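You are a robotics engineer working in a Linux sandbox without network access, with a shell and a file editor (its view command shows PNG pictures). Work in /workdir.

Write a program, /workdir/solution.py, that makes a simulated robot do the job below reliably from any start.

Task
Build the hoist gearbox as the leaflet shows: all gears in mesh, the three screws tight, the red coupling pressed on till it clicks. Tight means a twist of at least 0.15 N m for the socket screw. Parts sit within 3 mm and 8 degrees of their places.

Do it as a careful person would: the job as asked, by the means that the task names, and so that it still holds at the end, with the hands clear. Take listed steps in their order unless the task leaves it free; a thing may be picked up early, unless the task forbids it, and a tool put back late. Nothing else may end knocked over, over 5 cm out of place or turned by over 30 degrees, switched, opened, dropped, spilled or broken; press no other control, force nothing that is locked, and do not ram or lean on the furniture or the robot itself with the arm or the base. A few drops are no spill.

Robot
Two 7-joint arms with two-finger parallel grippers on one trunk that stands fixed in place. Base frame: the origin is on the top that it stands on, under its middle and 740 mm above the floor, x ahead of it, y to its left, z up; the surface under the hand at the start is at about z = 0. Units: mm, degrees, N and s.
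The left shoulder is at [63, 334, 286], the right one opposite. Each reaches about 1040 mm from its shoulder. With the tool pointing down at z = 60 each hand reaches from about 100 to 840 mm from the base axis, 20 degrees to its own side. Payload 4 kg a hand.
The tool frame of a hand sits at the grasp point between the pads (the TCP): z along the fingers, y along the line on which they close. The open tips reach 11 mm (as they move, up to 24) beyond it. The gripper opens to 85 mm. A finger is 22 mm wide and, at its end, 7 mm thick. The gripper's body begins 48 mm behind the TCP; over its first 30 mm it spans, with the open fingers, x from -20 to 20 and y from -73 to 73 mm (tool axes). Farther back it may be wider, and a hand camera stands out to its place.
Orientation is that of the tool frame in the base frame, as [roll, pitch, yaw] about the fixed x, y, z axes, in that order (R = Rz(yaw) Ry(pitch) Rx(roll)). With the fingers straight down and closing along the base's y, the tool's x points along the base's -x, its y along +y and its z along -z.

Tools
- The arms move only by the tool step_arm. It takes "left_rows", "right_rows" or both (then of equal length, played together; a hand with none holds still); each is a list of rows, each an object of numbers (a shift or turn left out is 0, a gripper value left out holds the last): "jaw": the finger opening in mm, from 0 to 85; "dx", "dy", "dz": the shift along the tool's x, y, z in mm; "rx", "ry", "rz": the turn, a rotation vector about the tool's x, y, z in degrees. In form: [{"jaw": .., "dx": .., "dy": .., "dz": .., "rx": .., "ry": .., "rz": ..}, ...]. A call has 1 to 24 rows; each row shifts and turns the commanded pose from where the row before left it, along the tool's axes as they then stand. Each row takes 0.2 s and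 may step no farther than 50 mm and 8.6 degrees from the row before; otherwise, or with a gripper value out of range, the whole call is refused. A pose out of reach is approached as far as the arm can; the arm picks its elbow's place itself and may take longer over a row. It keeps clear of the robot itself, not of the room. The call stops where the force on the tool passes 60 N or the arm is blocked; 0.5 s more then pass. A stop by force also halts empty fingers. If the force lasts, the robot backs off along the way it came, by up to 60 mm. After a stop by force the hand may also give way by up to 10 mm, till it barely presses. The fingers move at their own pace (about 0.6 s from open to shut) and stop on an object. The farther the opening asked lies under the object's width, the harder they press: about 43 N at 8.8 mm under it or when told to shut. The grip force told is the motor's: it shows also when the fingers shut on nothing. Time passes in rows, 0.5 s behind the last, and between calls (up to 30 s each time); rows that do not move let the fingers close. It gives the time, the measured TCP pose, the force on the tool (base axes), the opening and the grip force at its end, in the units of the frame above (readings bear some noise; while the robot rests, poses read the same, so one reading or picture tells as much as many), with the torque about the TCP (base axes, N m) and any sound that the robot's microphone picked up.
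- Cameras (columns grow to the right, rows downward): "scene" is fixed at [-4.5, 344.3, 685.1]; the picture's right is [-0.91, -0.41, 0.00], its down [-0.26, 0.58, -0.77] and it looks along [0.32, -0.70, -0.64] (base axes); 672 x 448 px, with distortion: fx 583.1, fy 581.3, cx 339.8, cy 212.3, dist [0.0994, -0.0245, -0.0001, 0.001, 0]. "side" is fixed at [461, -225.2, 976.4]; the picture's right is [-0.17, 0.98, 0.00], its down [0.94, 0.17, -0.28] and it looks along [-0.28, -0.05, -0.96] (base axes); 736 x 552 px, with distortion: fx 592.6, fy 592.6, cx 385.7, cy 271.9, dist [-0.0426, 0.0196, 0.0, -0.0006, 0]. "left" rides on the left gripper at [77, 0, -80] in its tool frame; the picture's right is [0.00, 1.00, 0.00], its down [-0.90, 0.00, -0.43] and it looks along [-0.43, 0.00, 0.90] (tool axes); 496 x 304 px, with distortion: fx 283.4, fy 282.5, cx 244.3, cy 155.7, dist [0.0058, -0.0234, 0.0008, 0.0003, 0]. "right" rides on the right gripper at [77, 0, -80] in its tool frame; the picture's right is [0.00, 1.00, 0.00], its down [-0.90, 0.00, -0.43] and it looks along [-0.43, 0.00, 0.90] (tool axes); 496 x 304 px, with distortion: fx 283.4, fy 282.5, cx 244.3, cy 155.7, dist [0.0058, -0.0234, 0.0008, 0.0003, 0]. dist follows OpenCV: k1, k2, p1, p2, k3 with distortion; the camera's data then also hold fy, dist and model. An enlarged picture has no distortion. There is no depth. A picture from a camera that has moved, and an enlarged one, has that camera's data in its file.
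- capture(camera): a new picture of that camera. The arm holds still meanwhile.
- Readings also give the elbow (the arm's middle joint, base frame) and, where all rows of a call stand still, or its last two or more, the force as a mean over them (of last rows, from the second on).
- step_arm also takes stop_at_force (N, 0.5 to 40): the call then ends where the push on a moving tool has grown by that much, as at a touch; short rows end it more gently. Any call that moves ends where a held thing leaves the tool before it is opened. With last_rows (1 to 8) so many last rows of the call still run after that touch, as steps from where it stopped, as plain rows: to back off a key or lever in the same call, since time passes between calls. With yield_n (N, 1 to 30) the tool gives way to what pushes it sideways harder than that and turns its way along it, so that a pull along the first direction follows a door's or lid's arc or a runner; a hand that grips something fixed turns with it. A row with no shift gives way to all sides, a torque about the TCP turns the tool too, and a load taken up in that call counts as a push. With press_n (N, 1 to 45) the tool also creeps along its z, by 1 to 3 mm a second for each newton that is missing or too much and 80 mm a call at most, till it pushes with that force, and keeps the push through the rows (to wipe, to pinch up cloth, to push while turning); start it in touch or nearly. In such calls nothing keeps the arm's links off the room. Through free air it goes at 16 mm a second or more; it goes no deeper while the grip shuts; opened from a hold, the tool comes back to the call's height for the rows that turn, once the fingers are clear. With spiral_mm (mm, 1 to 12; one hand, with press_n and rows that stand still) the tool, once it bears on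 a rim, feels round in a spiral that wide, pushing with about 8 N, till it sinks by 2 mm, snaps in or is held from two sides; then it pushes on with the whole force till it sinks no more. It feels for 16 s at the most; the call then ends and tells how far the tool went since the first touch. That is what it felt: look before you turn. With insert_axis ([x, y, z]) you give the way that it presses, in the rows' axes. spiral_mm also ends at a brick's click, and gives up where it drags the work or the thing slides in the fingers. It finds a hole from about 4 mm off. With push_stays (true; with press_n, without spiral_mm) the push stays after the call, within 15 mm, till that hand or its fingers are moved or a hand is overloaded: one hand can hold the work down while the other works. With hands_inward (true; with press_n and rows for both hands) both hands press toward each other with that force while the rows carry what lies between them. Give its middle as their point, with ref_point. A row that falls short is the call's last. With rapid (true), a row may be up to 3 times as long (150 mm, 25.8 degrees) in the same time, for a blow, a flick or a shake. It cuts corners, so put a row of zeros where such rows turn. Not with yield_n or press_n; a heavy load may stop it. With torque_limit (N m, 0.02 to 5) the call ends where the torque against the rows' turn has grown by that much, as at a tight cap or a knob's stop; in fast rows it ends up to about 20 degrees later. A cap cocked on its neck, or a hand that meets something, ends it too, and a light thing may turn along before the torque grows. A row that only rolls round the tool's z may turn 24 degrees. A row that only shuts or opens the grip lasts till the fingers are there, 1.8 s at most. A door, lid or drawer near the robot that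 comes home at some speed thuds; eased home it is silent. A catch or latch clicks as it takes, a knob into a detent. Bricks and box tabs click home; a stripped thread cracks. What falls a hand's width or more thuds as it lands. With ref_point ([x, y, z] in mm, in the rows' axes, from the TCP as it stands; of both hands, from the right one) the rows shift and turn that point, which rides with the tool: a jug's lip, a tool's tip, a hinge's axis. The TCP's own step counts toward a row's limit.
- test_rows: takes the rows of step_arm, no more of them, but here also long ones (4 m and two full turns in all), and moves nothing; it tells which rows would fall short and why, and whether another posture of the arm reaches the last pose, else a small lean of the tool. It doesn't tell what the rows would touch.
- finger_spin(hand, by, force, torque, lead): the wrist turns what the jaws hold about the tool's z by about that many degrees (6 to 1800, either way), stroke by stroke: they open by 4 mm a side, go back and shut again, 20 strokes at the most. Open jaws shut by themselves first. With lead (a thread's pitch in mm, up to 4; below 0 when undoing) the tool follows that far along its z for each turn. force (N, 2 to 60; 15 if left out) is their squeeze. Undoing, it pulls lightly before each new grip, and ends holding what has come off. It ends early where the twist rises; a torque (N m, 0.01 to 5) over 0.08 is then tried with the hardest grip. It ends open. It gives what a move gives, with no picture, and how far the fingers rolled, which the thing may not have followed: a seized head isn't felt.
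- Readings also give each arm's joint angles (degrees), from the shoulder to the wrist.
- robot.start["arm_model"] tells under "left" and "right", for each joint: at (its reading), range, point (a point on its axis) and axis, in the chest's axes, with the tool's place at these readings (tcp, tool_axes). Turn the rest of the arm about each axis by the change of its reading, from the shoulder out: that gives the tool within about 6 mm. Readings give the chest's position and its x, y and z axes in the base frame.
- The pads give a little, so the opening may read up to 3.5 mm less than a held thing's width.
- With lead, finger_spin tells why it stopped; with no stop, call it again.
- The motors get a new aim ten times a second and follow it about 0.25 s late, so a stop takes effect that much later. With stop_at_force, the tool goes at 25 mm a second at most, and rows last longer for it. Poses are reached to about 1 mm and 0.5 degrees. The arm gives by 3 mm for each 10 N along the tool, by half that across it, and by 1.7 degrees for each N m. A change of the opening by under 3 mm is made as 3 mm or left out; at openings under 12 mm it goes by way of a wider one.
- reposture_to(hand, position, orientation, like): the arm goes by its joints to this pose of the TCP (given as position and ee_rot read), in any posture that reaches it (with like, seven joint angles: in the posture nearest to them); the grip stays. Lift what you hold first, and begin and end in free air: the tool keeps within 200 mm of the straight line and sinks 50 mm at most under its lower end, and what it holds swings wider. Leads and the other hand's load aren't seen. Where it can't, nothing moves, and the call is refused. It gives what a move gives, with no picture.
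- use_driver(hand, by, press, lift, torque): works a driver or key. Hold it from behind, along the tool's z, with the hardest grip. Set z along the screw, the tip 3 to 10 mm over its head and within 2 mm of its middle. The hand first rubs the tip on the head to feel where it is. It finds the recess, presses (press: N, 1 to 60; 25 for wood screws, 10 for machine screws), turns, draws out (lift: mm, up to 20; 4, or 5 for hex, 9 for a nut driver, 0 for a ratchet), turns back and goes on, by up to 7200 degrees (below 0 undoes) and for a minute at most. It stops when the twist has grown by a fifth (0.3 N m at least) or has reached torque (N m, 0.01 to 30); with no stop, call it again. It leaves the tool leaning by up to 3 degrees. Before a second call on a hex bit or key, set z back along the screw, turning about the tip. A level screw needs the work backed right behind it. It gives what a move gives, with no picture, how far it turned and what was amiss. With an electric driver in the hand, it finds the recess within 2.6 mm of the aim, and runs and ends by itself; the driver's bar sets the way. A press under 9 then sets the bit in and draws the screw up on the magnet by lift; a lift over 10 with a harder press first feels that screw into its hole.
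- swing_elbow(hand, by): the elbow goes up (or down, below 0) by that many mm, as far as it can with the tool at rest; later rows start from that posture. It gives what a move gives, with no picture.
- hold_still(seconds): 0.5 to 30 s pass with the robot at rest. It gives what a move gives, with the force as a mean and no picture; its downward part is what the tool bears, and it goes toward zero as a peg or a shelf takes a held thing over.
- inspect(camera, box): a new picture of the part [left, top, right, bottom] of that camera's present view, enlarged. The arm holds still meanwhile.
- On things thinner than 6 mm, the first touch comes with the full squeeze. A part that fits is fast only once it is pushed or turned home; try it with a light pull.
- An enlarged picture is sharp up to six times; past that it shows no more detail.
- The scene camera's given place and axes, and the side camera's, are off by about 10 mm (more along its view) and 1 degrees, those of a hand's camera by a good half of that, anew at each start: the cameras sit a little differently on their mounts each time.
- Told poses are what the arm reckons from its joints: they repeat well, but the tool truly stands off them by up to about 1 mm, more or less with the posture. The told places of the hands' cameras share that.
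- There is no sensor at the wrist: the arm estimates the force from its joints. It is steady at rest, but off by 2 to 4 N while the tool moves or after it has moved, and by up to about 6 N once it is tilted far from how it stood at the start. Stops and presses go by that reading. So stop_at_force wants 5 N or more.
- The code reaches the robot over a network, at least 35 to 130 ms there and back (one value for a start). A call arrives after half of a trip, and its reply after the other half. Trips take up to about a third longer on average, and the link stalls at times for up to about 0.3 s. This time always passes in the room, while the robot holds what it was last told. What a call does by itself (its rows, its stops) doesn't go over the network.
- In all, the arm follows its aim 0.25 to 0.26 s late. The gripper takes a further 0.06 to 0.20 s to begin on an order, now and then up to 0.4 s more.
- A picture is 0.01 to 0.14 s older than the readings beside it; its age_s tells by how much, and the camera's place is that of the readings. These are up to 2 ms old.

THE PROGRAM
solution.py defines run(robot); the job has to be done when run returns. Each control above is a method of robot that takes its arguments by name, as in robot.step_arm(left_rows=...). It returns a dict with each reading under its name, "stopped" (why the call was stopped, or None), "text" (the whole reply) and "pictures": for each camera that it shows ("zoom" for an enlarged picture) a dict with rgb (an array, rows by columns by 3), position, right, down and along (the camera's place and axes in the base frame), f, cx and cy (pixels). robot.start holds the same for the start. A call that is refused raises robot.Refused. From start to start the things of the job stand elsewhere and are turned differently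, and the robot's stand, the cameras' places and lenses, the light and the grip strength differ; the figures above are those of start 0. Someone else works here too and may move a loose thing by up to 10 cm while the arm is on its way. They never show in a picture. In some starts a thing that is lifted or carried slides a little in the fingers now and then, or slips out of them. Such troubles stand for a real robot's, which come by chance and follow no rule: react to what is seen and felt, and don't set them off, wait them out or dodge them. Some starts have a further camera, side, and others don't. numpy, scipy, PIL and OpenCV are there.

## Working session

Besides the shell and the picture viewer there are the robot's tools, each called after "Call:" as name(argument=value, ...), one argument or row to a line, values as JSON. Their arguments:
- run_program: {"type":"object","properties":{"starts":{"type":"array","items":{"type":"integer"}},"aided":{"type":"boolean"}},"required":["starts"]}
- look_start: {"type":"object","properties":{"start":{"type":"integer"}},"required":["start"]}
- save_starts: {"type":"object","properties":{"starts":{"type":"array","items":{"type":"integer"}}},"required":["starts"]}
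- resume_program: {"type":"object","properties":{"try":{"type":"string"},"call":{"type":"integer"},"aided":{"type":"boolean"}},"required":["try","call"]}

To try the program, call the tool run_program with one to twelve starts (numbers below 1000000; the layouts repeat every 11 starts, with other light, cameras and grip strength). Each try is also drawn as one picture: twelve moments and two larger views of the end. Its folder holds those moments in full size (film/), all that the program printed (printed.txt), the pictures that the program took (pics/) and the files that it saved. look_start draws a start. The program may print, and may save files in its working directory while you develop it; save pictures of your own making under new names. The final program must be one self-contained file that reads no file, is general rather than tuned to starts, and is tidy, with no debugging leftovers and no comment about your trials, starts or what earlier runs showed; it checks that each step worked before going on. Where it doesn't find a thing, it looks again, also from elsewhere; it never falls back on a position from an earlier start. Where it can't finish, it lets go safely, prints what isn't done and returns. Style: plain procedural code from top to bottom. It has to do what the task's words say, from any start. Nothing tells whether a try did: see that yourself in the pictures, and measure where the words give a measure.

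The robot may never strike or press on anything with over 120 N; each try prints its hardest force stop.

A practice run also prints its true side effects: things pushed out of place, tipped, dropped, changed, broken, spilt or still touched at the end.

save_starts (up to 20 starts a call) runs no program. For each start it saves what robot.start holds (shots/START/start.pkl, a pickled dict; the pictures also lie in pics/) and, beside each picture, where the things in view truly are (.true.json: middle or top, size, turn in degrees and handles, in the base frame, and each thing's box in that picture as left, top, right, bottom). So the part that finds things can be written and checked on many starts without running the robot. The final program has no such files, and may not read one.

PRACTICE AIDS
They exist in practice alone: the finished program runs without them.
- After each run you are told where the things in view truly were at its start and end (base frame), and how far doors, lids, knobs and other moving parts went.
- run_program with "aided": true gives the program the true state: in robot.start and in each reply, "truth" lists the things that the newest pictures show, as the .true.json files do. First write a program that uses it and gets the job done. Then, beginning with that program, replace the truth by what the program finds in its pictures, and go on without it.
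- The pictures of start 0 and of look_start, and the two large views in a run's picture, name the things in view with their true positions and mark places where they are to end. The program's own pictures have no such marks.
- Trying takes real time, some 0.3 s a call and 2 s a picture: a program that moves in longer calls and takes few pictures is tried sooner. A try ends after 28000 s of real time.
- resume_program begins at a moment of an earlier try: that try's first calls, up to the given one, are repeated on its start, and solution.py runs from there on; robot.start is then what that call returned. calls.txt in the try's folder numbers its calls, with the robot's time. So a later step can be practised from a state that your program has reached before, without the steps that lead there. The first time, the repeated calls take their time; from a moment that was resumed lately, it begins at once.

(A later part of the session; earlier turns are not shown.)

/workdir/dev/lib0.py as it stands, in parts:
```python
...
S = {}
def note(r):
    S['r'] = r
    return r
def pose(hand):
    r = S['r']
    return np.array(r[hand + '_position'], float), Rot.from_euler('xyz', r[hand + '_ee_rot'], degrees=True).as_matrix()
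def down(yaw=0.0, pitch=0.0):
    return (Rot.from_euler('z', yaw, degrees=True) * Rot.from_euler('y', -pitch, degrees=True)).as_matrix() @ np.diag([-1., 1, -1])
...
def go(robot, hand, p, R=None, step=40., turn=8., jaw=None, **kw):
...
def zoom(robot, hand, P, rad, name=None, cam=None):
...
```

Call:
run_program(
  starts=[0],
  aided=true,
)

```text
start 0: the program ran to its end; ended at 30 s after 33 calls; force stops 0; side effects: none; picture: runs/003_start0/film.png
truly, at the start (base frame, mm): bronze bush middle [171.0, -205.0, 8.0], turned -59.0 degrees; bronze bush middle [225.0, -207.0, 8.0], turned -126.0 degrees; bronze bush middle [214.0, -304.0, 8.0], turned -116.0 degrees; bronze bush middle [222.0, -260.0, 8.0], turned -102.0 degrees; planet gear middle [136.0, -145.0, 8.0], turned -75.0 degrees; planet gear middle [135.0, -263.0, 8.0], turned -94.0 degrees; planet gear middle [179.0, -367.0, 8.0], turned -65.0 degrees; sun gear shaft middle [210.0, -486.0, 38.0], turned -81.0 degrees; ring gear middle [371.0, -463.0, 9.0], turned -82.0 degrees; gearbox cover middle [384.0, -280.0, 27.0], turned -30.0 degrees; socket screw middle [395.0, -35.0, 22.0], turned -90.0 degrees; socket screw middle [395.0, -75.0, 22.0], turned -90.0 degrees; socket screw middle [395.0, -115.0, 22.0], turned -90.0 degrees; drive coupling middle [266.0, -501.0, 15.0], turned -87.0 degrees; leaflet middle [584.0, -215.0, 133.0], turned -90.0 degrees; hex key middle [455.0, -75.0, 13.0], turned -90.0 degrees
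truly, at the end (base frame, mm): bronze bush middle [171.0, -205.0, 8.0], turned -59.0 degrees; bronze bush middle [225.0, -207.0, 8.0], turned -126.0 degrees; bronze bush middle [214.0, -304.0, 8.0], turned -116.0 degrees; bronze bush middle [222.0, -260.0, 8.0], turned -102.0 degrees; planet gear middle [136.0, -145.0, 8.0], turned -75.0 degrees; planet gear middle [135.0, -263.0, 8.0], turned -94.0 degrees; planet gear middle [179.0, -367.0, 8.0], turned -65.0 degrees; sun gear shaft middle [210.0, -486.0, 38.0], turned -81.0 degrees; ring gear middle [371.0, -463.0, 9.0], turned -82.0 degrees; gearbox cover middle [384.0, -280.0, 27.0], turned -30.0 degrees; socket screw middle [395.0, -35.0, 22.0], turned -90.0 degrees; socket screw middle [395.0, -75.0, 22.0], turned -90.0 degrees; socket screw middle [395.0, -115.0, 22.0], turned -90.0 degrees; drive coupling middle [266.0, -501.0, 15.0], turned -87.0 degrees; leaflet middle [584.0, 305.0, 133.0], turned -90.0 degrees; wheel hub middle [400.0, 345.0, 34.0], turned -90.0 degrees
go left [400 250 350] err [ 1.1 -0.4 -0.6] [ 0.   0.  -0.1] [14.4, 5.3, 1.6, 93.0, -0.1, 81.6, 167.2] [-0.8, 1.6, 1.0] t 3.2
go right [ 380 -400  330] err [ 0.6 -0.1  0.5] [-0.1 -0.2 -0. ] [36.5, 2.2, 51.7, 100.7, -1.7, 77.7, -164.5] [-0.2, 1.0, 0.0] t 4.2
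go right [ 380 -215  300] err [-1.2 -0.7 -0.7] [ 0.   0.3 -0.3] [-41.3, -27.5, -48.7, 128.9, -24.2, 36.8, -175.5] [-0.9, 1.2, -0.2] t 7.5
go right [ 380 -365  280] err [ 0.9  0.6 -0.1] [0.2 0.1 0.4] [-28.7, -17.5, -9.5, 136.4, -28.2, 30.4, -140.4] [-0.8, 2.2, -0.1] t 8.9
go right [ 380 -365  280] err [ 0.3  0.4 -0.1] [-0.   0.1  0.1] [-29.1, -17.7, -10.0, 136.5, -27.8, 30.3, -140.9] [-0.7, 1.3, -0.1] t 9.9
go right [ 380 -315  280] err [-0.2  0.  -0.9] [-0.2 -0.3 -0.2] [-31.9, -20.6, -24.3, 136.9, -25.0, 28.7, -155.4] [-1.2, 1.4, -0.5] t 11.1
go right [ 380 -165  280] err [ 0.3 -0.5  0.1] [-0.2  0.  -0.3] [-56.4, -39.6, -60.4, 127.6, -43.7, 43.1, -164.1] [-0.6, 1.4, -0.1] t 12.7
go right [ 380 -400  250] err [ 0.6  0.  -0.4] [0.5 0.1 0.5] [-133.7, -24.1, -95.7, 109.0, -25.9, 70.9, -132.8] [-1.4, 0.8, 1.7] t 15.1
go right [ 290 -490  140] err [0.1 0.6 0.4] [-0.  -0.1 -0.1] [-163.5, -25.8, -107.5, 128.8, -34.0, 48.2, -101.6] [-1.0, 1.8, 1.3] t 16.8
go right [ 400 -463  140] err [ 0.8 -0.6 -0.6] [-0.3  0.3 -0.2] [-159.1, -35.5, -113.8, 114.4, -39.0, 56.5, -115.4] [-0.8, 0.1, -0.1] t 18.5
go right [ 400 -280  140] err [-0.8  0.5  0.8] [ 0.  -0.3  0.1] [-125.5, -34.8, -108.7, 118.6, -40.8, 56.1, -141.2] [-0.1, 0.6, 0.8] t 20.4
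go right [400 -75 140] err [ 0.4 -0.1  0.5] [-0.1 -0.1 -0. ] [-101.8, -48.0, -105.0, 103.5, -49.8, 69.7, -167.8] [-1.0, 1.4, 0.9] t 22.5
go right [ 250 -230  100] err [-1.3  0.5 -0.3] [ 0.5 -0.1  0.1] [-97.3, -33.2, -96.2, 143.2, -50.9, 45.4, -139.3] [0.4, 1.9, -0.5] t 24.5
go right [ 220 -150  100] err [ 0.4 -0.2 -0.9] [-0.6  0.1 -0.1] [-77.7, -39.6, -95.6, 138.1, -52.8, 51.9, -160.2] [-1.5, 0.4, -1.6] t 25.9
go right [ 260 -330  140] err [ 1.1 -1.2 -0.4] [ 0.4  0.1 -0. ] [-111.6, -22.5, -87.2, 140.5, -32.6, 45.8, -131.2] [-0.7, 0.9, -0.3] t 27.9
go right [ 260 -400  120] err [ 2.  46.2 13.7] [13.1 13.4 58.9] [-102.9, -18.7, -87.8, 144.8, -23.3, 31.7, -175.9] [0.6, 0.9, 0.2] t 30.2
```

```bash
cd /workdir; ls runs/003_start0; cat > dev/mont.py <<'EOF'
import sys,cv2,numpy as np,os
def mont(files,out,cols=3,w=660,h=406,lab=True):
    ims=[]
    for f in files:
        im=cv2.imread(f) if isinstance(f,str) else f
        s=min(w/im.shape[1],h/im.shape[0])
        im=cv2.resize(im,None,fx=s,fy=s,interpolation=cv2.INTER_CUBIC if s>1 else cv2.INTER_AREA)[:h,:w]
        c=np.zeros((h,w,3),np.uint8); c[:im.shape[0],:im.shape[1]]=im
        if lab and isinstance(f,str): cv2.putText(c,os.path.basename(f)[:-4],(4,14),0,.5,(0,255,255),1)
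        ims.append(c)
    while len(ims)%cols: ims.append(np.zeros((h,w,3),np.uint8))
    cv2.imwrite(out,np.vstack([np.hstack(ims[i:i+cols]) for i in range(0,len(ims),cols)]))
if __name__=='__main__':
    cols=int(sys.argv[2]); w=int(sys.argv[3])
    mont(sys.argv[4:],sys.argv[1],cols,w,int(w*305/496))
EOF
d=runs/003_start0; python3 dev/mont.py v/a.png 3 660 $d/leaf?.png $d/coup_top.png $d/sun_top.png $d/ring0.png $d/ring1.png $d/cover1.png; python3 dev/mont.py v/b.png 3 660 $d/cover2.png $d/cover3.png $d/key.png $d/screw.png $d/bush.png $d/planet.png $d/coup_side.png $d/sun_side.png
```

```text
bush.pkl
bush.png
calls.txt
coup_side.pkl
coup_side.png
coup_top.pkl
coup_top.png
cover1.pkl
cover1.png
cover2.pkl
cover2.png
cover3.pkl
cover3.png
film
film.png
key.pkl
key.png
leaf0.pkl
leaf0.png
leaf1.pkl
leaf1.png
leaf2.pkl
leaf2.png
leaf3.pkl
leaf3.png
pics
planet.pkl
planet.png
printed.txt
ring0.pkl
ring0.png
ring1.pkl
ring1.png
screw.pkl
screw.png
solution.py
sun_side.pkl
sun_side.png
sun_top.pkl
sun_top.png
```

View /workdir/v/a.png

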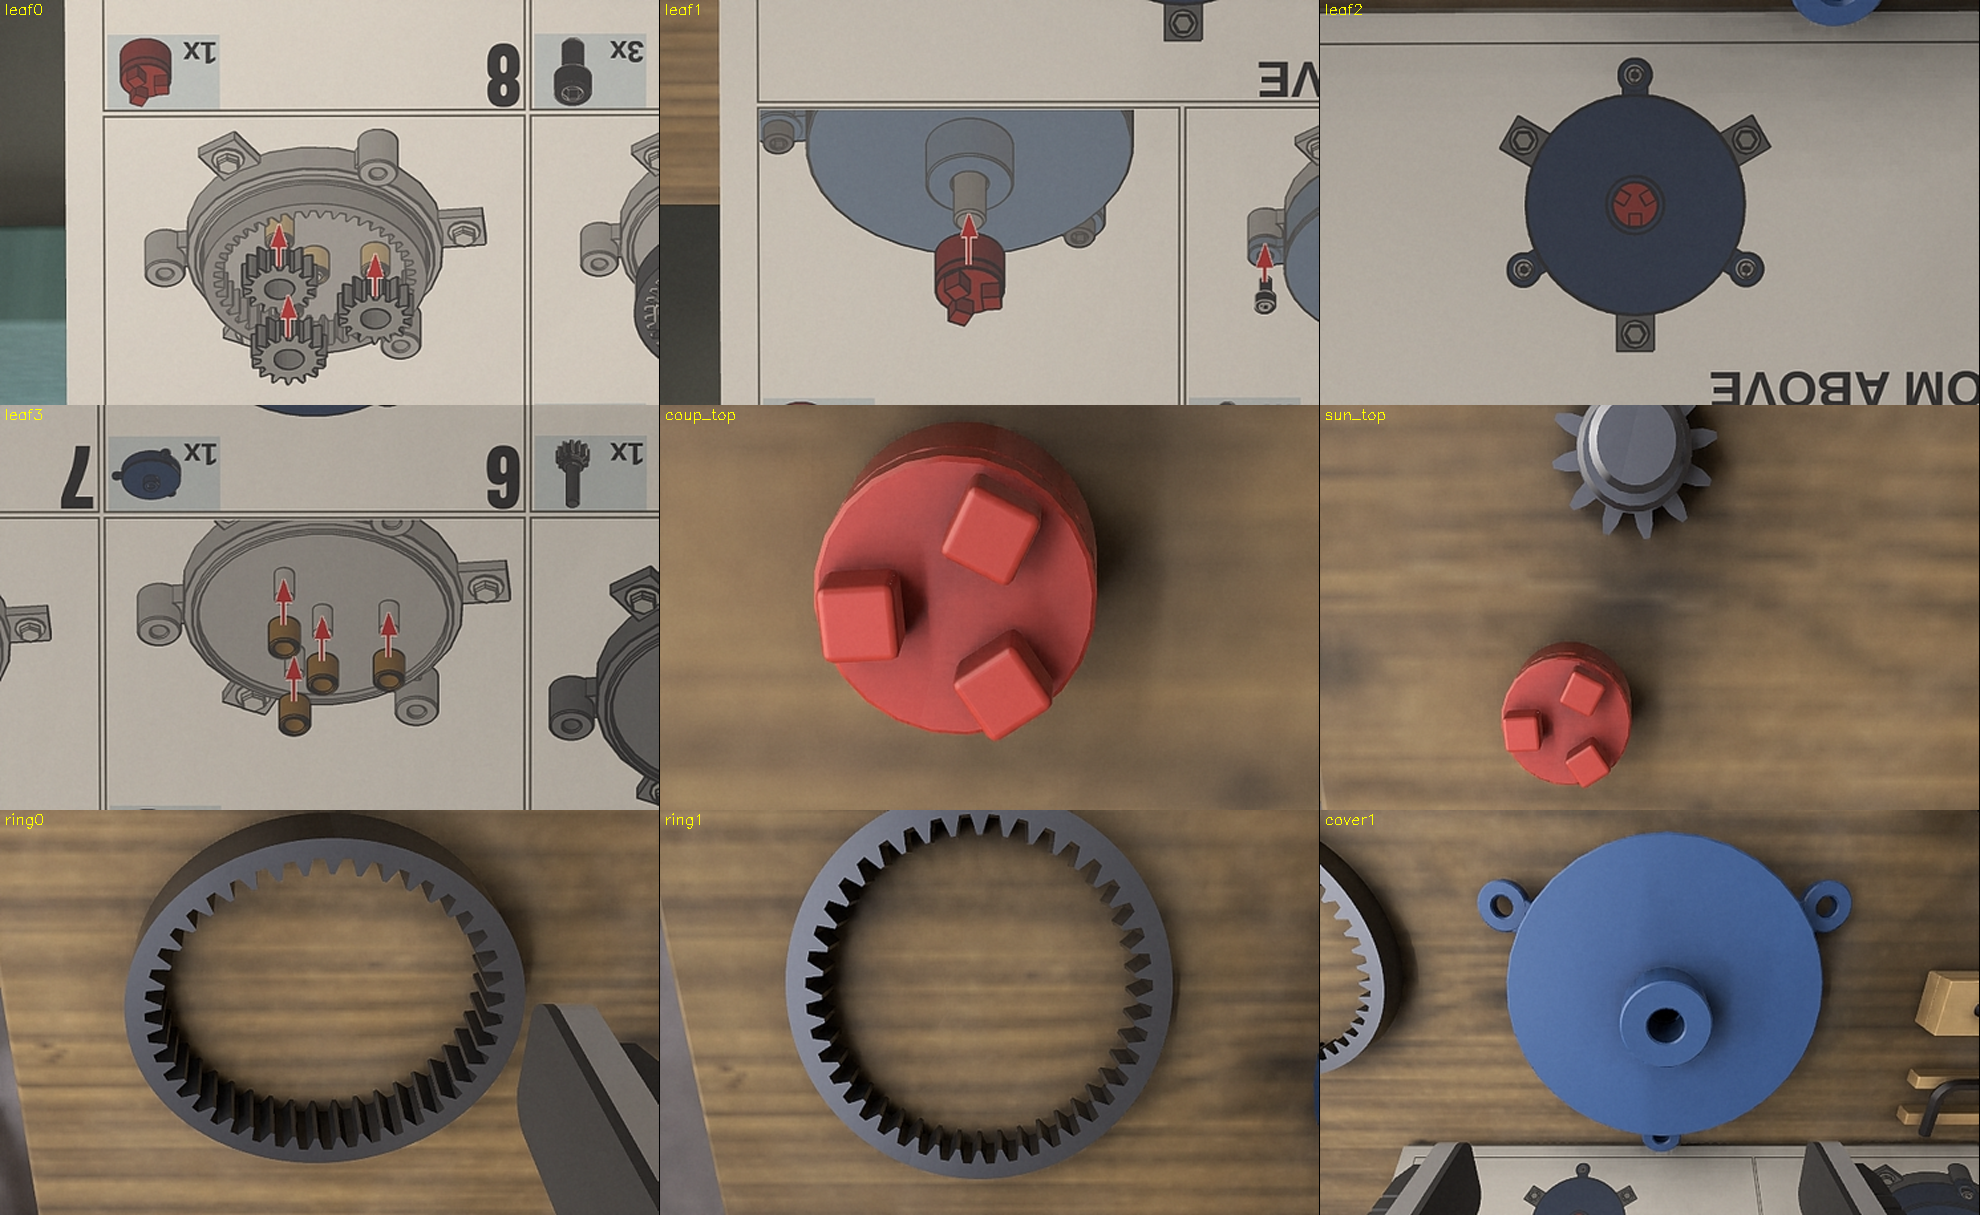

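View /workdir/v/b.png

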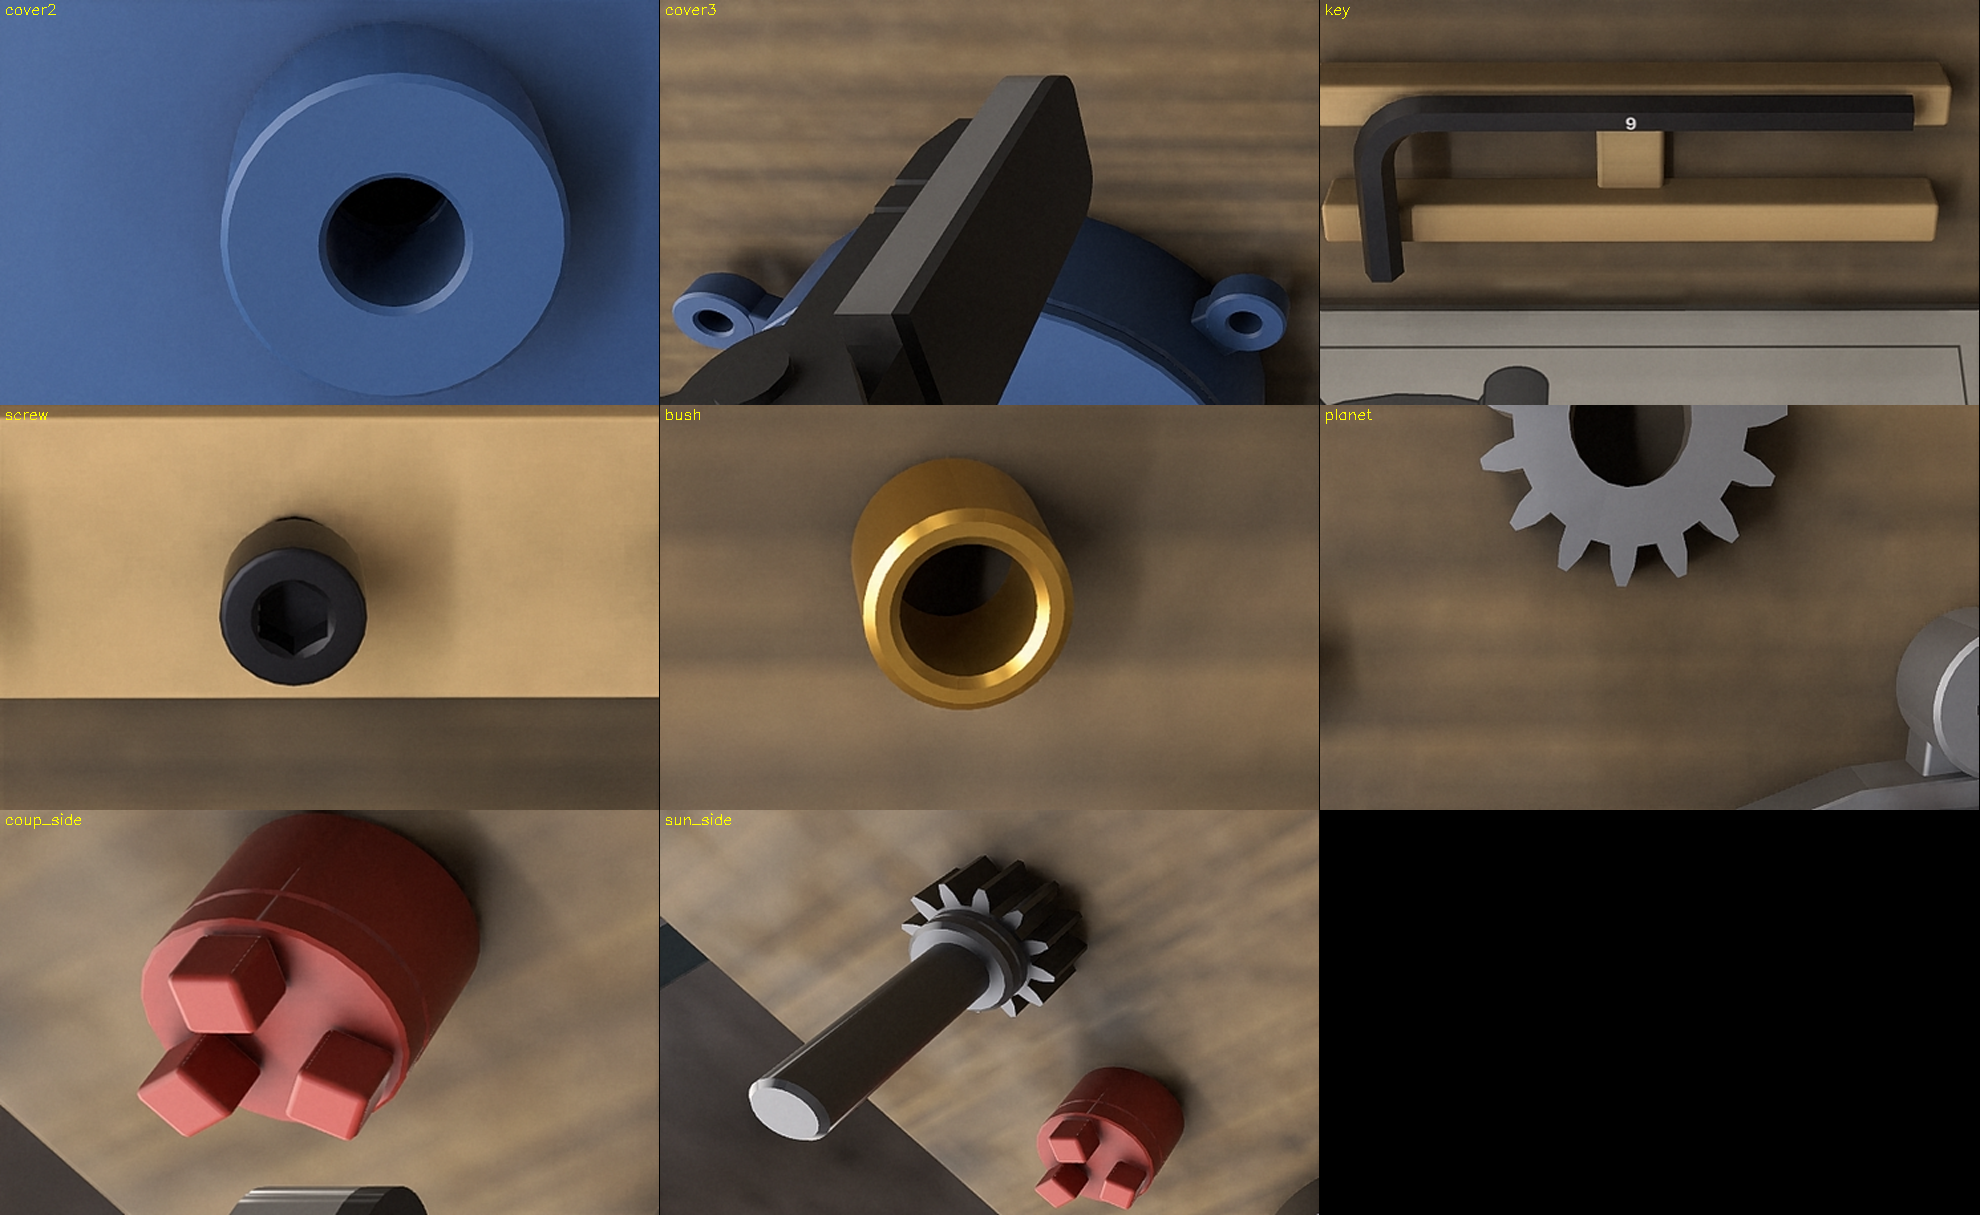

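```bash
cd /workdir; cat >> dev/lib0.py <<'EOF'
def fk(hand, q):
    m = S['model'][hand]
    R = np.eye(3); t = np.zeros(3); pts = []; axes = []
    for a, p, d in zip(m['axis'], m['point'], np.asarray(q) - m['at']):
        a = np.array(a) / np.linalg.norm(a); p = np.array(p)
        pts.append(R @ p + t); axes.append(R @ a)
        Q = Rot.from_rotvec(a * d, degrees=True).as_matrix()
        t = t + R @ (p - Q @ p); R = R @ Q
    c = S['chest']
    return R @ m['tcp'] + t + c, R @ np.array(m['tool_axes']).T, np.array(pts) + c, np.array(axes)
def init(robot):
    note(robot.start); S['model'] = robot.start['arm_model']; S['chest'] = np.array(robot.start['chest position'])
def rpy(R):
    return [float(x) for x in Rot.from_matrix(R).as_euler('xyz', degrees=True)]
def test(robot, hand, p, R):
    p0, R0 = pose(hand)
    d = R0.T @ (np.array(p) - p0); rv = Rot.from_matrix(R0.T @ R).as_rotvec(degrees=True)
    return robot.test_rows(**{hand + '_rows': [dict(zip(['dx','dy','dz','rx','ry','rz'], map(float, [*d, *rv])))]})
EOF
cat dev/lib0.py > solution.py; cat >> solution.py <<'EOF'
def run(robot):
    init(robot)
    t0=time.time()
    r = note(robot.reposture_to(hand='right', position=[200, -650, 350], orientation=rpy(down(0))))
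    print(r['text'])
    go(robot, 'left', [300, -75, 250], down(0))
    print(fk('left', S['r']['left_joint angles'])[:2])
    for p, R in [([132,-347,15], down(0)), ([132,-347,15], down(-170)), ([132,-347,15], down(-170, 15)),([132,-347,15], down(-90)), ([135,-263,15], down(-90)),([135,-263,15], down(0)), ([59,-104,15], down(0)), ([59,-104,15], down(-90)),([59,-104,15], down(-170)), ([259,-412,15], down(0)), ([245,-75,15], down(90))]:
        r = test(robot, 'left', p, R)
        print(p, rpy(R), {k: v for k, v in r.items() if k not in ('pictures', 'truth')})
    go(robot, 'left', [245, -75, 100], down(0))
    def show(tag):
        r = S['r']; print(tag, r['time_s'], r['left_position'], r['left_ee_rot'], r['left_wrist_force'])
    for i in range(3):
        note(robot.hold_still(seconds=0.5)); show('still')
    for i in range(3):
        note(robot.step_arm(left_rows=[{}])); show('zero')
    for d in (0.3, 0.3, 0.3, -0.3, -0.3, 1, -1, 3, -3):
        note(robot.step_arm(left_rows=[{'dy': d}])); show(f'dy {d}')
        note(robot.hold_still(seconds=1)); show('   still')
    for d in (20, -20, 20, -20):
        note(robot.step_arm(left_rows=[{'dz': d/4}]*4)); show(f'dz {d}')
        note(robot.hold_still(seconds=1)); show('   still')
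    for j in (60, 40, 20, 12, 5, 0, 85):
        r = note(robot.step_arm(left_rows=[{'jaw': j}])); print(j, r['time_s'], r['left_opening'], r['left_gripper_force'], r['left_position'])
        robot.capture(camera='left')
    print(time.time()-t0)
EOF
```

```text
(no output)
```

Call:
run_program(
  starts=[1],
)

```text
start 1: the program ran to its end; ended at 52 s after 60 calls; force stops 0; side effects: none; picture: runs/004_start1/film.png
truly, at the start (base frame, mm): bronze bush middle [334.0, -156.0, 8.0], turned -100.0 degrees; bronze bush middle [215.0, -190.0, 8.0], turned -82.0 degrees; bronze bush middle [132.0, -347.0, 8.0], turned -104.0 degrees; bronze bush middle [252.0, -342.0, 8.0], turned -84.0 degrees; planet gear middle [159.0, -160.0, 8.0], turned -67.0 degrees; planet gear middle [216.0, -269.0, 8.0], turned -93.0 degrees; planet gear middle [112.0, -250.0, 8.0], turned -92.0 degrees; sun gear shaft middle [188.0, -477.0, 38.0], turned -126.0 degrees; ring gear middle [383.0, -460.0, 9.0], turned -93.0 degrees; gearbox cover middle [384.0, -280.0, 27.0], turned -30.0 degrees; socket screw middle [395.0, -35.0, 22.0], turned -90.0 degrees; socket screw middle [395.0, -75.0, 22.0], turned -90.0 degrees; socket screw middle [395.0, -115.0, 22.0], turned -90.0 degrees; drive coupling middle [267.0, -500.0, 15.0], turned -84.0 degrees; leaflet middle [584.0, -215.0, 133.0], turned -90.0 degrees; hex key middle [455.0, -75.0, 13.0], turned -90.0 degrees
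truly, at the end (base frame, mm): bronze bush middle [334.0, -156.0, 8.0], turned -100.0 degrees; bronze bush middle [215.0, -190.0, 8.0], turned -82.0 degrees; bronze bush middle [132.0, -347.0, 8.0], turned -104.0 degrees; bronze bush middle [252.0, -342.0, 8.0], turned -84.0 degrees; planet gear middle [159.0, -160.0, 8.0], turned -67.0 degrees; planet gear middle [216.0, -269.0, 8.0], turned -93.0 degrees; planet gear middle [112.0, -250.0, 8.0], turned -92.0 degrees; sun gear shaft middle [188.0, -477.0, 38.0], turned -126.0 degrees; ring gear middle [383.0, -460.0, 9.0], turned -93.0 degrees; gearbox cover middle [384.0, -280.0, 27.0], turned -30.0 degrees; socket screw middle [395.0, -35.0, 22.0], turned -90.0 degrees; socket screw middle [395.0, -75.0, 22.0], turned -90.0 degrees; socket screw middle [395.0, -115.0, 22.0], turned -90.0 degrees; drive coupling middle [267.0, -500.0, 15.0], turned -84.0 degrees; hex key middle [455.0, -75.0, 13.0], turned -90.0 degrees; thrust washer middle [420.0, 145.0, 12.0], turned -90.0 degrees
0.8, -0.1, -2.3]
still 9.9 [245.2, -75.6, 100.6] [180.0, 0.0, -180.0] [0.8, -0.1, -2.3]
zero 10.6 [245.2, -75.6, 100.6] [180.0, 0.0, -180.0] [0.8, -0.1, -2.3]
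zero 11.3 [245.2, -75.6, 100.6] [180.0, 0.0, -180.0] [0.8, -0.1, -2.3]
zero 12.1 [245.2, -75.6, 100.6] [180.0, 0.0, -180.0] [0.8, -0.1, -2.3]
dy 0.3 12.8 [245.2, -75.6, 100.6] [180.0, 0.0, -180.0] [0.8, -0.1, -2.3]
   still 14.4 [245.2, -75.6, 100.6] [180.0, 0.0, -180.0] [0.8, -0.1, -2.3]
dy 0.3 15.2 [245.2, -75.6, 100.6] [180.0, 0.0, -180.0] [0.8, -0.1, -2.3]
   still 16.7 [245.2, -75.5, 100.6] [180.0, 0.0, -180.0] [0.8, -0.1, -2.3]
dy 0.3 17.4 [244.6, -74.5, 100.9] [180.0, 0.0, -180.0] [0.0, -1.0, 0.0]
   still 19.0 [244.6, -74.5, 100.8] [180.0, 0.0, -180.0] [0.0, -1.0, 0.0]
dy -0.3 19.8 [244.6, -74.5, 100.8] [180.0, 0.0, -180.0] [0.0, -1.0, 0.0]
   still 21.3 [244.7, -74.5, 100.8] [180.0, 0.0, -180.0] [0.1, -1.0, 0.0]
dy -0.3 22.1 [245.3, -75.6, 100.6] [180.0, 0.0, -180.0] [1.1, -0.4, 0.2]
   still 23.6 [245.3, -75.5, 100.6] [180.0, 0.0, -180.0] [1.1, -0.4, 0.2]
dy 1 24.4 [244.5, -74.6, 100.7] [180.0, 0.0, -180.0] [1.3, -0.2, 0.4]
   still 25.9 [244.5, -74.6, 100.7] [180.0, 0.0, -180.0] [1.3, -0.2, 0.4]
dy -1 26.7 [245.1, -75.4, 100.5] [180.0, 0.0, -180.0] [1.1, -0.8, -0.6]
   still 28.2 [245.1, -75.3, 100.5] [180.0, 0.0, -180.0] [1.1, -0.9, -0.6]
dy 3 29.0 [244.7, -72.3, 100.3] [180.0, 0.0, -180.0] [-0.5, -2.0, -1.2]
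   still 30.5 [244.8, -72.4, 100.3] [180.0, 0.0, -180.0] [-0.5, -2.0, -1.2]
dy -3 31.3 [244.9, -75.0, 100.4] [180.0, 0.0, -180.0] [-0.5, -1.2, -2.3]
   still 32.8 [244.9, -74.9, 100.5] [180.0, 0.0, -180.0] [-0.4, -1.2, -2.3]
dz 20 34.2 [245.0, -74.6, 80.1] [180.0, 0.0, -180.0] [-1.0, -0.7, 0.1]
   still 35.7 [245.1, -74.7, 80.6] [180.0, 0.0, -180.0] [-1.1, -0.7, 0.1]
dz -20 37.1 [244.7, -75.2, 100.1] [180.0, 0.0, -180.0] [0.0, -1.0, -1.8]
   still 38.6 [244.6, -75.2, 100.1] [180.0, 0.0, -180.0] [0.0, -1.0, -1.8]
dz 20 40.0 [245.0, -75.2, 80.0] [180.0, 0.0, -180.0] [-0.3, -1.1, -0.2]
   still 41.5 [245.0, -75.4, 80.4] [180.0, 0.0, -180.0] [-0.3, -1.1, -0.1]
dz -20 42.9 [244.8, -75.4, 100.0] [180.0, 0.0, -180.0] [0.4, -0.8, -1.1]
   still 44.4 [244.7, -75.3, 99.7] [180.0, 0.0, -180.0] [0.4, -0.8, -1.1]
60 45.4 60.3 0.1 [244.7, -75.5, 100.9]
40 46.4 40.3 0.0 [244.7, -75.5, 100.9]
20 47.4 20.3 0.0 [244.7, -75.5, 100.8]
12 48.6 12.5 0.0 [244.6, -75.5, 100.8]
5 49.6 4.7 0.1 [244.6, -75.5, 100.7]
0 51.0 0.0 39.4 [244.6, -75.5, 100.7]
85 52.4 84.8 0.1 [244.6, -75.5, 100.6]
37.68125104904175
```

```bash
cd /workdir; cat runs/004*/printed.txt | cut -c1-900 | head -45
```

```text
time_s: 2.6
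left_position: [543.1, -5.6, 286.1]
left_ee_rot: [180.0, 0.0, -180.0]
left_wrist_force: [0.0, 0.0, -0.1]
left_torque: [0.01, 0.0, 0.0]
left_opening: 85.3
left_gripper_force: 0.0
left_joint angles: [29.3, 41.4, -13.1, 50.7, 8.6, 88.6, 140.6]
left_elbow: [305.1, 198.9, 602.1]
right_position: [199.0, -649.7, 350.0]
right_ee_rot: [180.0, 0.2, -180.0]
right_wrist_force: [-0.5, 0.2, 0.0]
right_torque: [0.2, -0.23, -0.03]
right_opening: 85.3
right_gripper_force: 0.1
right_joint angles: [-11.7, 6.9, 63.0, 94.7, -6.3, 82.1, -104.6]
right_elbow: [112.9, -350.2, 702.9]
chest position: [0.0, 0.1, 286.0]
chest axes: [[1.0, -0.0001, 0.0], [0.0001, 1.0, 0.0], [0.0, 0.0, 1.0]]
go left [300 -75 250] err [-0.2  0.7 -0.4] [-0.  -0.2  0. ] [48.2, 25.8, -16.9, 85.3, 7.9, 70.0, 113.8] [0.0, -0.9, -0.4] t 4.5
(array([299.4647306 , -74.56540521, 249.72341314]), array([[-9.99996297e-01,  1.54114880e-04,  2.76996640e-03],
       [ 1.55125730e-04,  1.00000005e+00,  3.71847350e-04],
       [-2.76985921e-03,  3.72375706e-04, -9.99996120e-01]]))
[132, -347, 15] [180.0, 0.0, 180.0] {'stopped': None, 'text': "left hand would fall short: row 1 (row 1: the arm would meet the robot's body; short by 119.0 mm and 0.0 degrees; no clear posture reaches the last pose from here)", 'left hand would fall short': "row 1 (row 1: the arm would meet the robot's body; short by 119.0 mm and 0.0 degrees; no clear posture reaches the last pose from here)"}
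[132, -347, 15] [180.0, 0.0, 10.000000000000002] {'stopped': None, 'text': 'left hand would fall short: row 1 (row 1: joint 7 at its end (1 is at the shoulder); short by 132.0 mm and 56.0 degrees; no clear posture reaches the last pose from here)', 'left hand would fall short': 'row 1 (row 1: joint 7 at its end (1 is at the shoulder); short by 132.0 mm and 56.0 degrees; no clear posture reaches the last pose from here)'}
[132, -347, 15] [180.0, 15.000000000000009, 10.000000000000002] {'stopped': None, 'text': 'left hand would fall short: row 1 (row 1: joint 7 at its end (1 is at the shoulder); short by 132.0 mm and 56.0 degrees; no clear posture reaches the last pose from here; it does with the tool turned by [-24.0, 17.0, 6.0] degrees about the base axes)', 'left hand would fall short': 'row 1 (row 1: joint 7 at its end (1 is at the shoulder); short by 132.0 mm and 56.0 degrees; no clear posture reaches the last pose from here; it does with the tool turned by [-24.0, 17.0, 6.0] degrees about the base axes)'}
[132, -347, 15] [-179.99999999999997, 0.0, 90.00000000000003] {'stopped': None, 'text': "left hand would fall short: row 1 (row 1: the arm would meet the robot's body; short by 110.0 mm and 25.0 degrees; no clear posture reaches the last pose from here)", 'left hand would fall short': "row 1 (row 1: the arm would meet the robot's body; short by 110.0 mm and 25.0 degrees; no clear posture reaches the last pose from here)"}
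[135, -263, 15] [-179.99999999999997, 0.0, 90.00000000000003] {'stopped': None, 'text': 'left hand would fall short: row 1 (row 1: the arm would meet the other arm; short by 14.0 mm and 4.0 degrees; no clear posture reaches the last pose from here; it does with the tool turned by [0.0, 15.0, 0.0] degrees about the base axes)', 'left hand would fall short': 'row 1 (row 1: the arm would meet the other arm; short by 14.0 mm and 4.0 degrees; no clear posture reaches the last pose from here; it does with the tool turned by [0.0, 15.0, 0.0] degrees about the base axes)'}
[135, -263, 15] [180.0, 0.0, 180.0] {'stopped': None, 'text': "left hand would fall short: row 1 (row 1: the arm would meet the robot's body; short by 46.0 mm and 0.0 degrees; no clear posture reaches the last pose from here; it does with the tool turned by [-15.0, 0.0, 0.0] degrees about the base axes)", 'left hand would fall short': "row 1 (row 1: the arm would meet the robot's body; short by 46.0 mm and 0.0 degrees; no clear posture reaches the last pose from here; it does with the tool turned by [-15.0, 0.0, 0.0] degrees about the base axes)"}
[59, -104, 15] [180.0, 0.0, 180.0] {'stopped': None, 'text': 'every row is in reach', 'every row is in reach': ''}
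[59, -104, 15] [-179.99999999999997, 0.0, 90.00000000000003] {'stopped': None, 'text': 'every row is in reach', 'every row is in reach': ''}
[59, -104, 15] [180.0, 0.0, 10.000000000000002] {'stopped': None, 'text': 'left hand would fall short: row 1 (row 1: joint 6, 7 at its end (1 is at the shoulder); short by 40.0 mm and 21.0 degrees; another posture of the arm reaches the last pose)', 'left hand would fall short': 'row 1 (row 1: joint 6, 7 at its end (1 is at the shoulder); short by 40.0 mm and 21.0 degrees; another posture of the arm reaches the last pose)'}
[259, -412, 15] [180.0, 0.0, 180.0] {'stopped': None, 'text': 'left hand would fall short: row 1 (row 1: joint 4 at its end (1 is at the shoulder); short by 45.0 mm and 0.0 degrees; no clear posture reaches the last pose from here; it does with the tool turned by [-30.0, 0.0, 0.0] degrees about the base axes)', 'left hand would fall short': 'row 1 (row 1: joint 4 at its end (1 is at the shoulder); short by 45.0 mm and 0.0 degrees; no clear posture reaches the last pose from here; it does with the tool turned by [-30.0, 0.0, 0.0] degrees about the base axes)'}
[245, -75, 15] [179.99999999999997, 0.0, -90.00000000000003] {'stopped': None, 'text': 'every row is in reach', 'every row is in reach': ''}
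go left [245 -75 100] err [ 0.7 -0.7  0.3] [0.1 0.  0. ] [55.2, 34.3, -14.9, 103.0, 12.1, 44.3, 103.7] [0.4, 0.3, -2.3] t 6.5
still 7.5 [245.2, -75.6, 100.6] [180.0, 0.0, -180.0] [0.8, -0.1, -2.2]
still 8.6 [245.2, -75.6, 100.6] [180.0, 0.0, -180.0] [0.8, -0.1, -2.3]
still 9.9 [245.2, -75.6, 100.6] [180.0, 0.0, -180.0] [0.8, -0.1, -2.3]
zero 10.6 [245.2, -75.6, 100.6] [180.0, 0.0, -180.0] [0.8, -0.1, -2.3]
zero 11.3 [245.2, -75.6, 100.6] [180.0, 0.0, -180.0] [0.8, -0.1, -2.3]
zero 12.1 [245.2, -75.6, 100.6] [180.0, 0.0, -180.0] [0.8, -0.1, -2.3]
dy 0.3 12.8 [245.2, -75.6, 100.6] [180.0, 0.0, -180.0] [0.8, -0.1, -2.3]
   still 14.4 [245.2, -75.6, 100.6] [180.0, 0.0, -180.0] [0.8, -0.1, -2.3]
dy 0.3 15.2 [245.2, -75.6, 100.6] [180.0, 0.0, -180.0] [0.8, -0.1, -2.3]
   still 16.7 [245.2, -75.5, 100.6] [180.0, 0.0, -180.0] [0.8, -0.1, -2.3]
```

```bash
cd /workdir; cat >> dev/lib0.py <<'EOF'
def ori(psi, lean=0.0):
    """camera side at azimuth psi; lean>0: wrist leans away from the camera side (camera on top)"""
    return down(psi - 180, -lean)
def save(name, z, hand='right'):
    pickle.dump((z, pose(hand), S['r'][hand + '_joint angles']), open(name + '.pkl', 'wb'))
EOF
cat dev/lib0.py > solution.py; cat >> solution.py <<'EOF'
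def run(robot):
    init(robot)
    go(robot, 'left', [400, 330, 350])
    r = note(robot.reposture_to(hand='right', position=[300, -250, 250], orientation=rpy(ori(20)), like=[20,10,0,110,0,60,0]))
    print(r['right_joint angles'], r['time_s'])
    sc = robot.start['pictures']['scene']
    zoom(robot, 'scene', [330,-250,320], 120, 'g0', cam=sc)
    go(robot, 'right', [300,-150,100], ori(20))
    zoom(robot, 'scene', [330,-150,190], 120, 'g1', cam=sc)
    zoom(robot, 'side', [0,0,50], 150, 'mast', cam=robot.start['pictures']['side'])
    go(robot, 'right', [300,-150,200], ori(20))
    base = np.array([60,-330,0.]); res = {}
    t0 = time.time()
    for P in ([132,-347,15], [70,-235,15], [144,-302,15], [157,-269,15], [91,-422,55]):
        P = np.array(P, float); az = np.degrees(np.arctan2(P[1]+330, P[0]-60))
        print(P, 'd', np.hypot(P[1]+330, P[0]-60))
        for lean in (-20, -25, -30, -35, 30, 40, 50, 60):
            line = ''
            for off in range(-90, 91, 30):
                R = ori(az + off + (180 if lean > 0 else 0), lean)
                w = P - 309 * R[:, 2]
                if np.linalg.norm(w - [60,-330,286]) < 235: line += ' -'; continue
                t = test(robot, 'right', P, R)['text']
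                line += ' ' + ('Y' if 'every' in t else 'y' if 'another posture' in t else 'b' if 'body' in t else 'n')
            print('  lean', lean, line)
    print(time.time() - t0)
    # calibration views
    H = np.array([245, -75, 25.]); n = 0
    for psi, lean, z, dx, dy in [(54,0,120,0,0),(54,0,200,0,0),(54,0,80,30,30),(110,0,120,0,0),(160,0,120,0,0),(160,0,80,0,0),(110,20,120,0,0),(0,0,120,0,0),(-50,0,120,0,0),(-50,0,80,0,0),(0,20,120,40,0),(0,-20,120,0,0),(54,-20,100,0,0)]:
        go(robot, 'right', [245+dx, -75+dy, z], ori(psi, lean))
        note(robot.hold_still(seconds=0.5))
        save(f'cal{n}', zoom(robot, 'right', H, 70)); save(f'calz{n}', zoom(robot, 'right', H, 42)); n += 1
    go(robot, 'right', [245, -75, 150], ori(54))
    for j in (85, 40, 16, 0):
        note(robot.step_arm(right_rows=[{'jaw': j}]))
        save(f'fing{j}', robot.inspect(camera='right', box=[70, 100, 420, 304])['pictures']['zoom'])
        print(j, S['r']['right_opening'])
EOF
```

```text
(no output)
```

Call:
run_program(
  starts=[1],
)

```text
start 1: the program ran to its end; ended at 66 s after 213 calls; force stops 0; side effects: none; picture: runs/005_start1/film.png
truly, at the start (base frame, mm): bronze bush middle [334.0, -156.0, 8.0], turned -100.0 degrees; bronze bush middle [215.0, -190.0, 8.0], turned -82.0 degrees; bronze bush middle [132.0, -347.0, 8.0], turned -104.0 degrees; bronze bush middle [252.0, -342.0, 8.0], turned -84.0 degrees; planet gear middle [159.0, -160.0, 8.0], turned -67.0 degrees; planet gear middle [216.0, -269.0, 8.0], turned -93.0 degrees; planet gear middle [112.0, -250.0, 8.0], turned -92.0 degrees; sun gear shaft middle [188.0, -477.0, 38.0], turned -126.0 degrees; ring gear middle [383.0, -460.0, 9.0], turned -93.0 degrees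; gearbox cover middle [384.0, -280.0, 27.0], turned -30.0 degrees; socket screw middle [395.0, -35.0, 22.0], turned -90.0 degrees; socket screw middle [395.0, -75.0, 22.0], turned -90.0 degrees; socket screw middle [395.0, -115.0, 22.0], turned -90.0 degrees; drive coupling middle [267.0, -500.0, 15.0], turned -84.0 degrees; leaflet middle [584.0, -215.0, 133.0], turned -90.0 degrees; hex key middle [455.0, -75.0, 13.0], turned -90.0 degrees
truly, at the end (base frame, mm): bronze bush middle [334.0, -156.0, 8.0], turned -100.0 degrees; bronze bush middle [215.0, -190.0, 8.0], turned -82.0 degrees; bronze bush middle [132.0, -347.0, 8.0], turned -104.0 degrees; bronze bush middle [252.0, -342.0, 8.0], turned -84.0 degrees; planet gear middle [159.0, -160.0, 8.0], turned -67.0 degrees; planet gear middle [216.0, -269.0, 8.0], turned -93.0 degrees; planet gear middle [112.0, -250.0, 8.0], turned -92.0 degrees; sun gear shaft middle [188.0, -477.0, 38.0], turned -126.0 degrees; ring gear middle [383.0, -460.0, 9.0], turned -93.0 degrees; gearbox cover middle [384.0, -280.0, 27.0], turned -30.0 degrees; socket screw middle [395.0, -35.0, 22.0], turned -90.0 degrees; socket screw middle [395.0, -75.0, 22.0], turned -90.0 degrees; socket screw middle [395.0, -115.0, 22.0], turned -90.0 degrees; drive coupling middle [267.0, -500.0, 15.0], turned -84.0 degrees; hex key middle [455.0, -75.0, 13.0], turned -90.0 degrees; thrust washer middle [420.0, 145.0, 12.0], turned -90.0 degrees
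 - - Y Y Y - -
  lean -35  - b Y Y Y b -
  lean 30  - - Y Y n - -
  lean 40  - n Y Y Y b -
  lean 50  n n Y Y Y y n
  lean 60  n y Y Y Y y b
[ 157. -269.   15.] d 114.58621208504974
  lean -20  - - - - - - -
  lean -25  - - Y Y Y - -
  lean -30  - - Y Y Y - -
  lean -35  - Y Y Y Y Y -
  lean 30  - - Y Y Y - -
  lean 40  - Y Y Y Y Y -
  lean 50  n Y Y Y Y Y n
  lean 60  n Y Y Y Y Y b
[  91. -422.   55.] d 97.082439194738
  lean -20  - - - - - - -
  lean -25  - - - - - - -
  lean -30  - - y y y - -
  lean -35  - n y y Y b -
  lean 30  - - y y y - -
  lean 40  - n y y y b -
  lean 50  n n y y y b b
  lean 60  n n y y y b b
23.252928256988525
go right [245 -75 120] err [ 0.   0.3 -0.3] [-0.1  0.1  0.4] [37.6, 20.0, -20.3, 125.4, 11.5, 36.4, -11.8] [-0.3, -0.6, -0.9] t 23.4
go right [245 -75 200] err [0.2 0.4 0.8] [ 0.2 -0.2 -0.2] [33.7, 10.2, -23.2, 118.1, 5.1, 52.4, -5.8] [-0.4, -0.8, -0.7] t 25.7
go right [275 -45  80] err [-0.3  0.5 -0.7] [-0.3  0.3 -0.1] [39.8, 29.3, -17.3, 120.5, 15.4, 32.6, -14.3] [-1.3, 0.1, 0.0] t 28.3
go right [245 -75 120] err [ 0.  -0.1 -0.2] [ 0.1 -0.1  0.7] [24.1, 23.1, -37.9, 125.3, 22.8, 38.2, 32.7] [-0.1, 0.7, -0.9] t 31.8
go right [245 -75 120] err [ 0.2  0.2 -0.3] [ 0.  -0.  -0.1] [15.0, 27.7, -51.6, 124.8, 33.0, 42.0, 71.1] [-0.3, -0.7, -0.5] t 34.9
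go right [245 -75  80] err [-0.2 -0.2  0. ] [0.  0.1 0.2] [20.9, 32.2, -44.6, 127.7, 40.4, 35.1, 64.6] [-0.8, -0.2, 0.5] t 36.8
go right [245 -75 120] err [0.8 0.9 0.2] [-0.  -0.2  0. ] [-7.3, 27.8, -55.6, 133.6, 12.0, 21.8, 56.0] [-0.4, -0.1, -0.4] t 39.9
go right [245 -75 120] err [-0.7 -0.4  0.2] [-0.1  0.1 -0.3] [51.7, 18.4, -2.6, 126.0, 1.4, 35.8, -55.7] [-1.0, 0.7, 0.3] t 44.5
go right [245 -75 120] err [-0.3  0.  -0.2] [-0.1  0.1 -0.4] [62.0, 18.3, 10.1, 126.4, -5.4, 35.7, -98.5] [-0.4, 0.2, 0.0] t 47.6
go right [245 -75  80] err [-0.7 -0.6 -0.5] [-0.2  0.1  0.2] [60.4, 24.3, 8.4, 129.0, -7.4, 27.4, -95.9] [-0.7, 0.2, 0.6] t 49.7
go right [285 -75 120] err [ 0.2  0.4 -0.3] [ 0.4  0.1 -0.1] [80.3, 18.1, 19.7, 133.9, 31.3, 22.2, -90.7] [-0.5, 0.3, -0.7] t 52.8
go right [245 -75 120] err [ 0.1 -0.1  0.6] [-0.3 -0.4  0.3] [30.0, 28.5, -15.7, 114.2, -7.5, 52.8, -39.2] [-0.7, -0.8, -0.9] t 55.6
go right [245 -75 100] err [0.2 0.2 0.4] [0.  0.6 0.1] [37.4, 35.6, -23.4, 108.4, 12.9, 59.6, -13.6] [-0.7, -0.6, 1.2] t 58.8
go right [245 -75 150] err [-0.6 -0.3 -0.6] [-0.2 -0.3 -0. ] [32.6, 16.6, -26.5, 123.0, 11.5, 42.6, -12.7] [-1.3, -0.8, -0.5] t 61.1
85 85.3
40 39.5
16 15.6
0 0.0
```

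```bash
cd /workdir; head -60 runs/005*/printed.txt | cut -c1-200 | grep -v '^go'
```

```text
[13.7, -3.3, -4.4, 121.0, -0.2, 62.3, 2.0] 11.1
[ 132. -347.   15.] d 73.97972695272672
  lean -20  - - - - - - -
  lean -25  - - - - - - -
  lean -30  - - - - - - -
  lean -35  - - y Y Y - -
  lean 30  - - - - - - -
  lean 40  - n n Y Y b -
  lean 50  n n y Y Y b b
  lean 60  n n y Y Y b b
[  70. -235.   15.] d 95.524865872714
  lean -20  - - - - - - -
  lean -25  - - - - - - -
  lean -30  - - Y Y Y - -
  lean -35  - Y Y Y Y Y -
  lean 30  - - Y Y y - -
  lean 40  - Y Y Y y y -
  lean 50  b Y Y Y b y n
  lean 60  b Y Y Y b y n
[ 144. -302.   15.] d 88.54377448471462
  lean -20  - - - - - - -
  lean -25  - - - - - - -
  lean -30  - - Y Y Y - -
  lean -35  - b Y Y Y b -
  lean 30  - - Y Y n - -
  lean 40  - n Y Y Y b -
  lean 50  n n Y Y Y y n
  lean 60  n y Y Y Y y b
[ 157. -269.   15.] d 114.58621208504974
  lean -20  - - - - - - -
  lean -25  - - Y Y Y - -
  lean -30  - - Y Y Y - -
  lean -35  - Y Y Y Y Y -
  lean 30  - - Y Y Y - -
  lean 40  - Y Y Y Y Y -
  lean 50  n Y Y Y Y Y n
  lean 60  n Y Y Y Y Y b
[  91. -422.   55.] d 97.082439194738
  lean -20  - - - - - - -
  lean -25  - - - - - - -
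  lean -30  - - y y y - -
  lean -35  - n y y Y b -
  lean 30  - - y y y - -
  lean 40  - n y y y b -
  lean 50  n n y y y b b
  lean 60  n n y y y b b
23.252928256988525
```

```bash
cd /workdir; cat > dev/pk.py <<'EOF'
import sys,pickle
sys.path.insert(0,'/workdir/dev')
from mont import mont
import os,cv2
out,cols,w=sys.argv[1],int(sys.argv[2]),int(sys.argv[3])
ims=[]
for f in sys.argv[4:]:
    z=pickle.load(open(f,'rb'))
    z=z[0] if isinstance(z,tuple) else z
    im=z['rgb'][:,:,::-1].copy(); cv2.putText(im,os.path.basename(f)[:-4],(4,14),0,.45,(0,255,255),1); ims.append(im)
mont(ims,out,cols,w,int(w*305/496))
EOF
d=runs/005_start1; python3 dev/pk.py v/a.png 3 660 $d/g0.pkl $d/g1.pkl $d/mast.pkl $d/fing{85,40,16,0}.pkl $d/cal0.pkl $d/cal5.pkl
```

```text
(no output)
```

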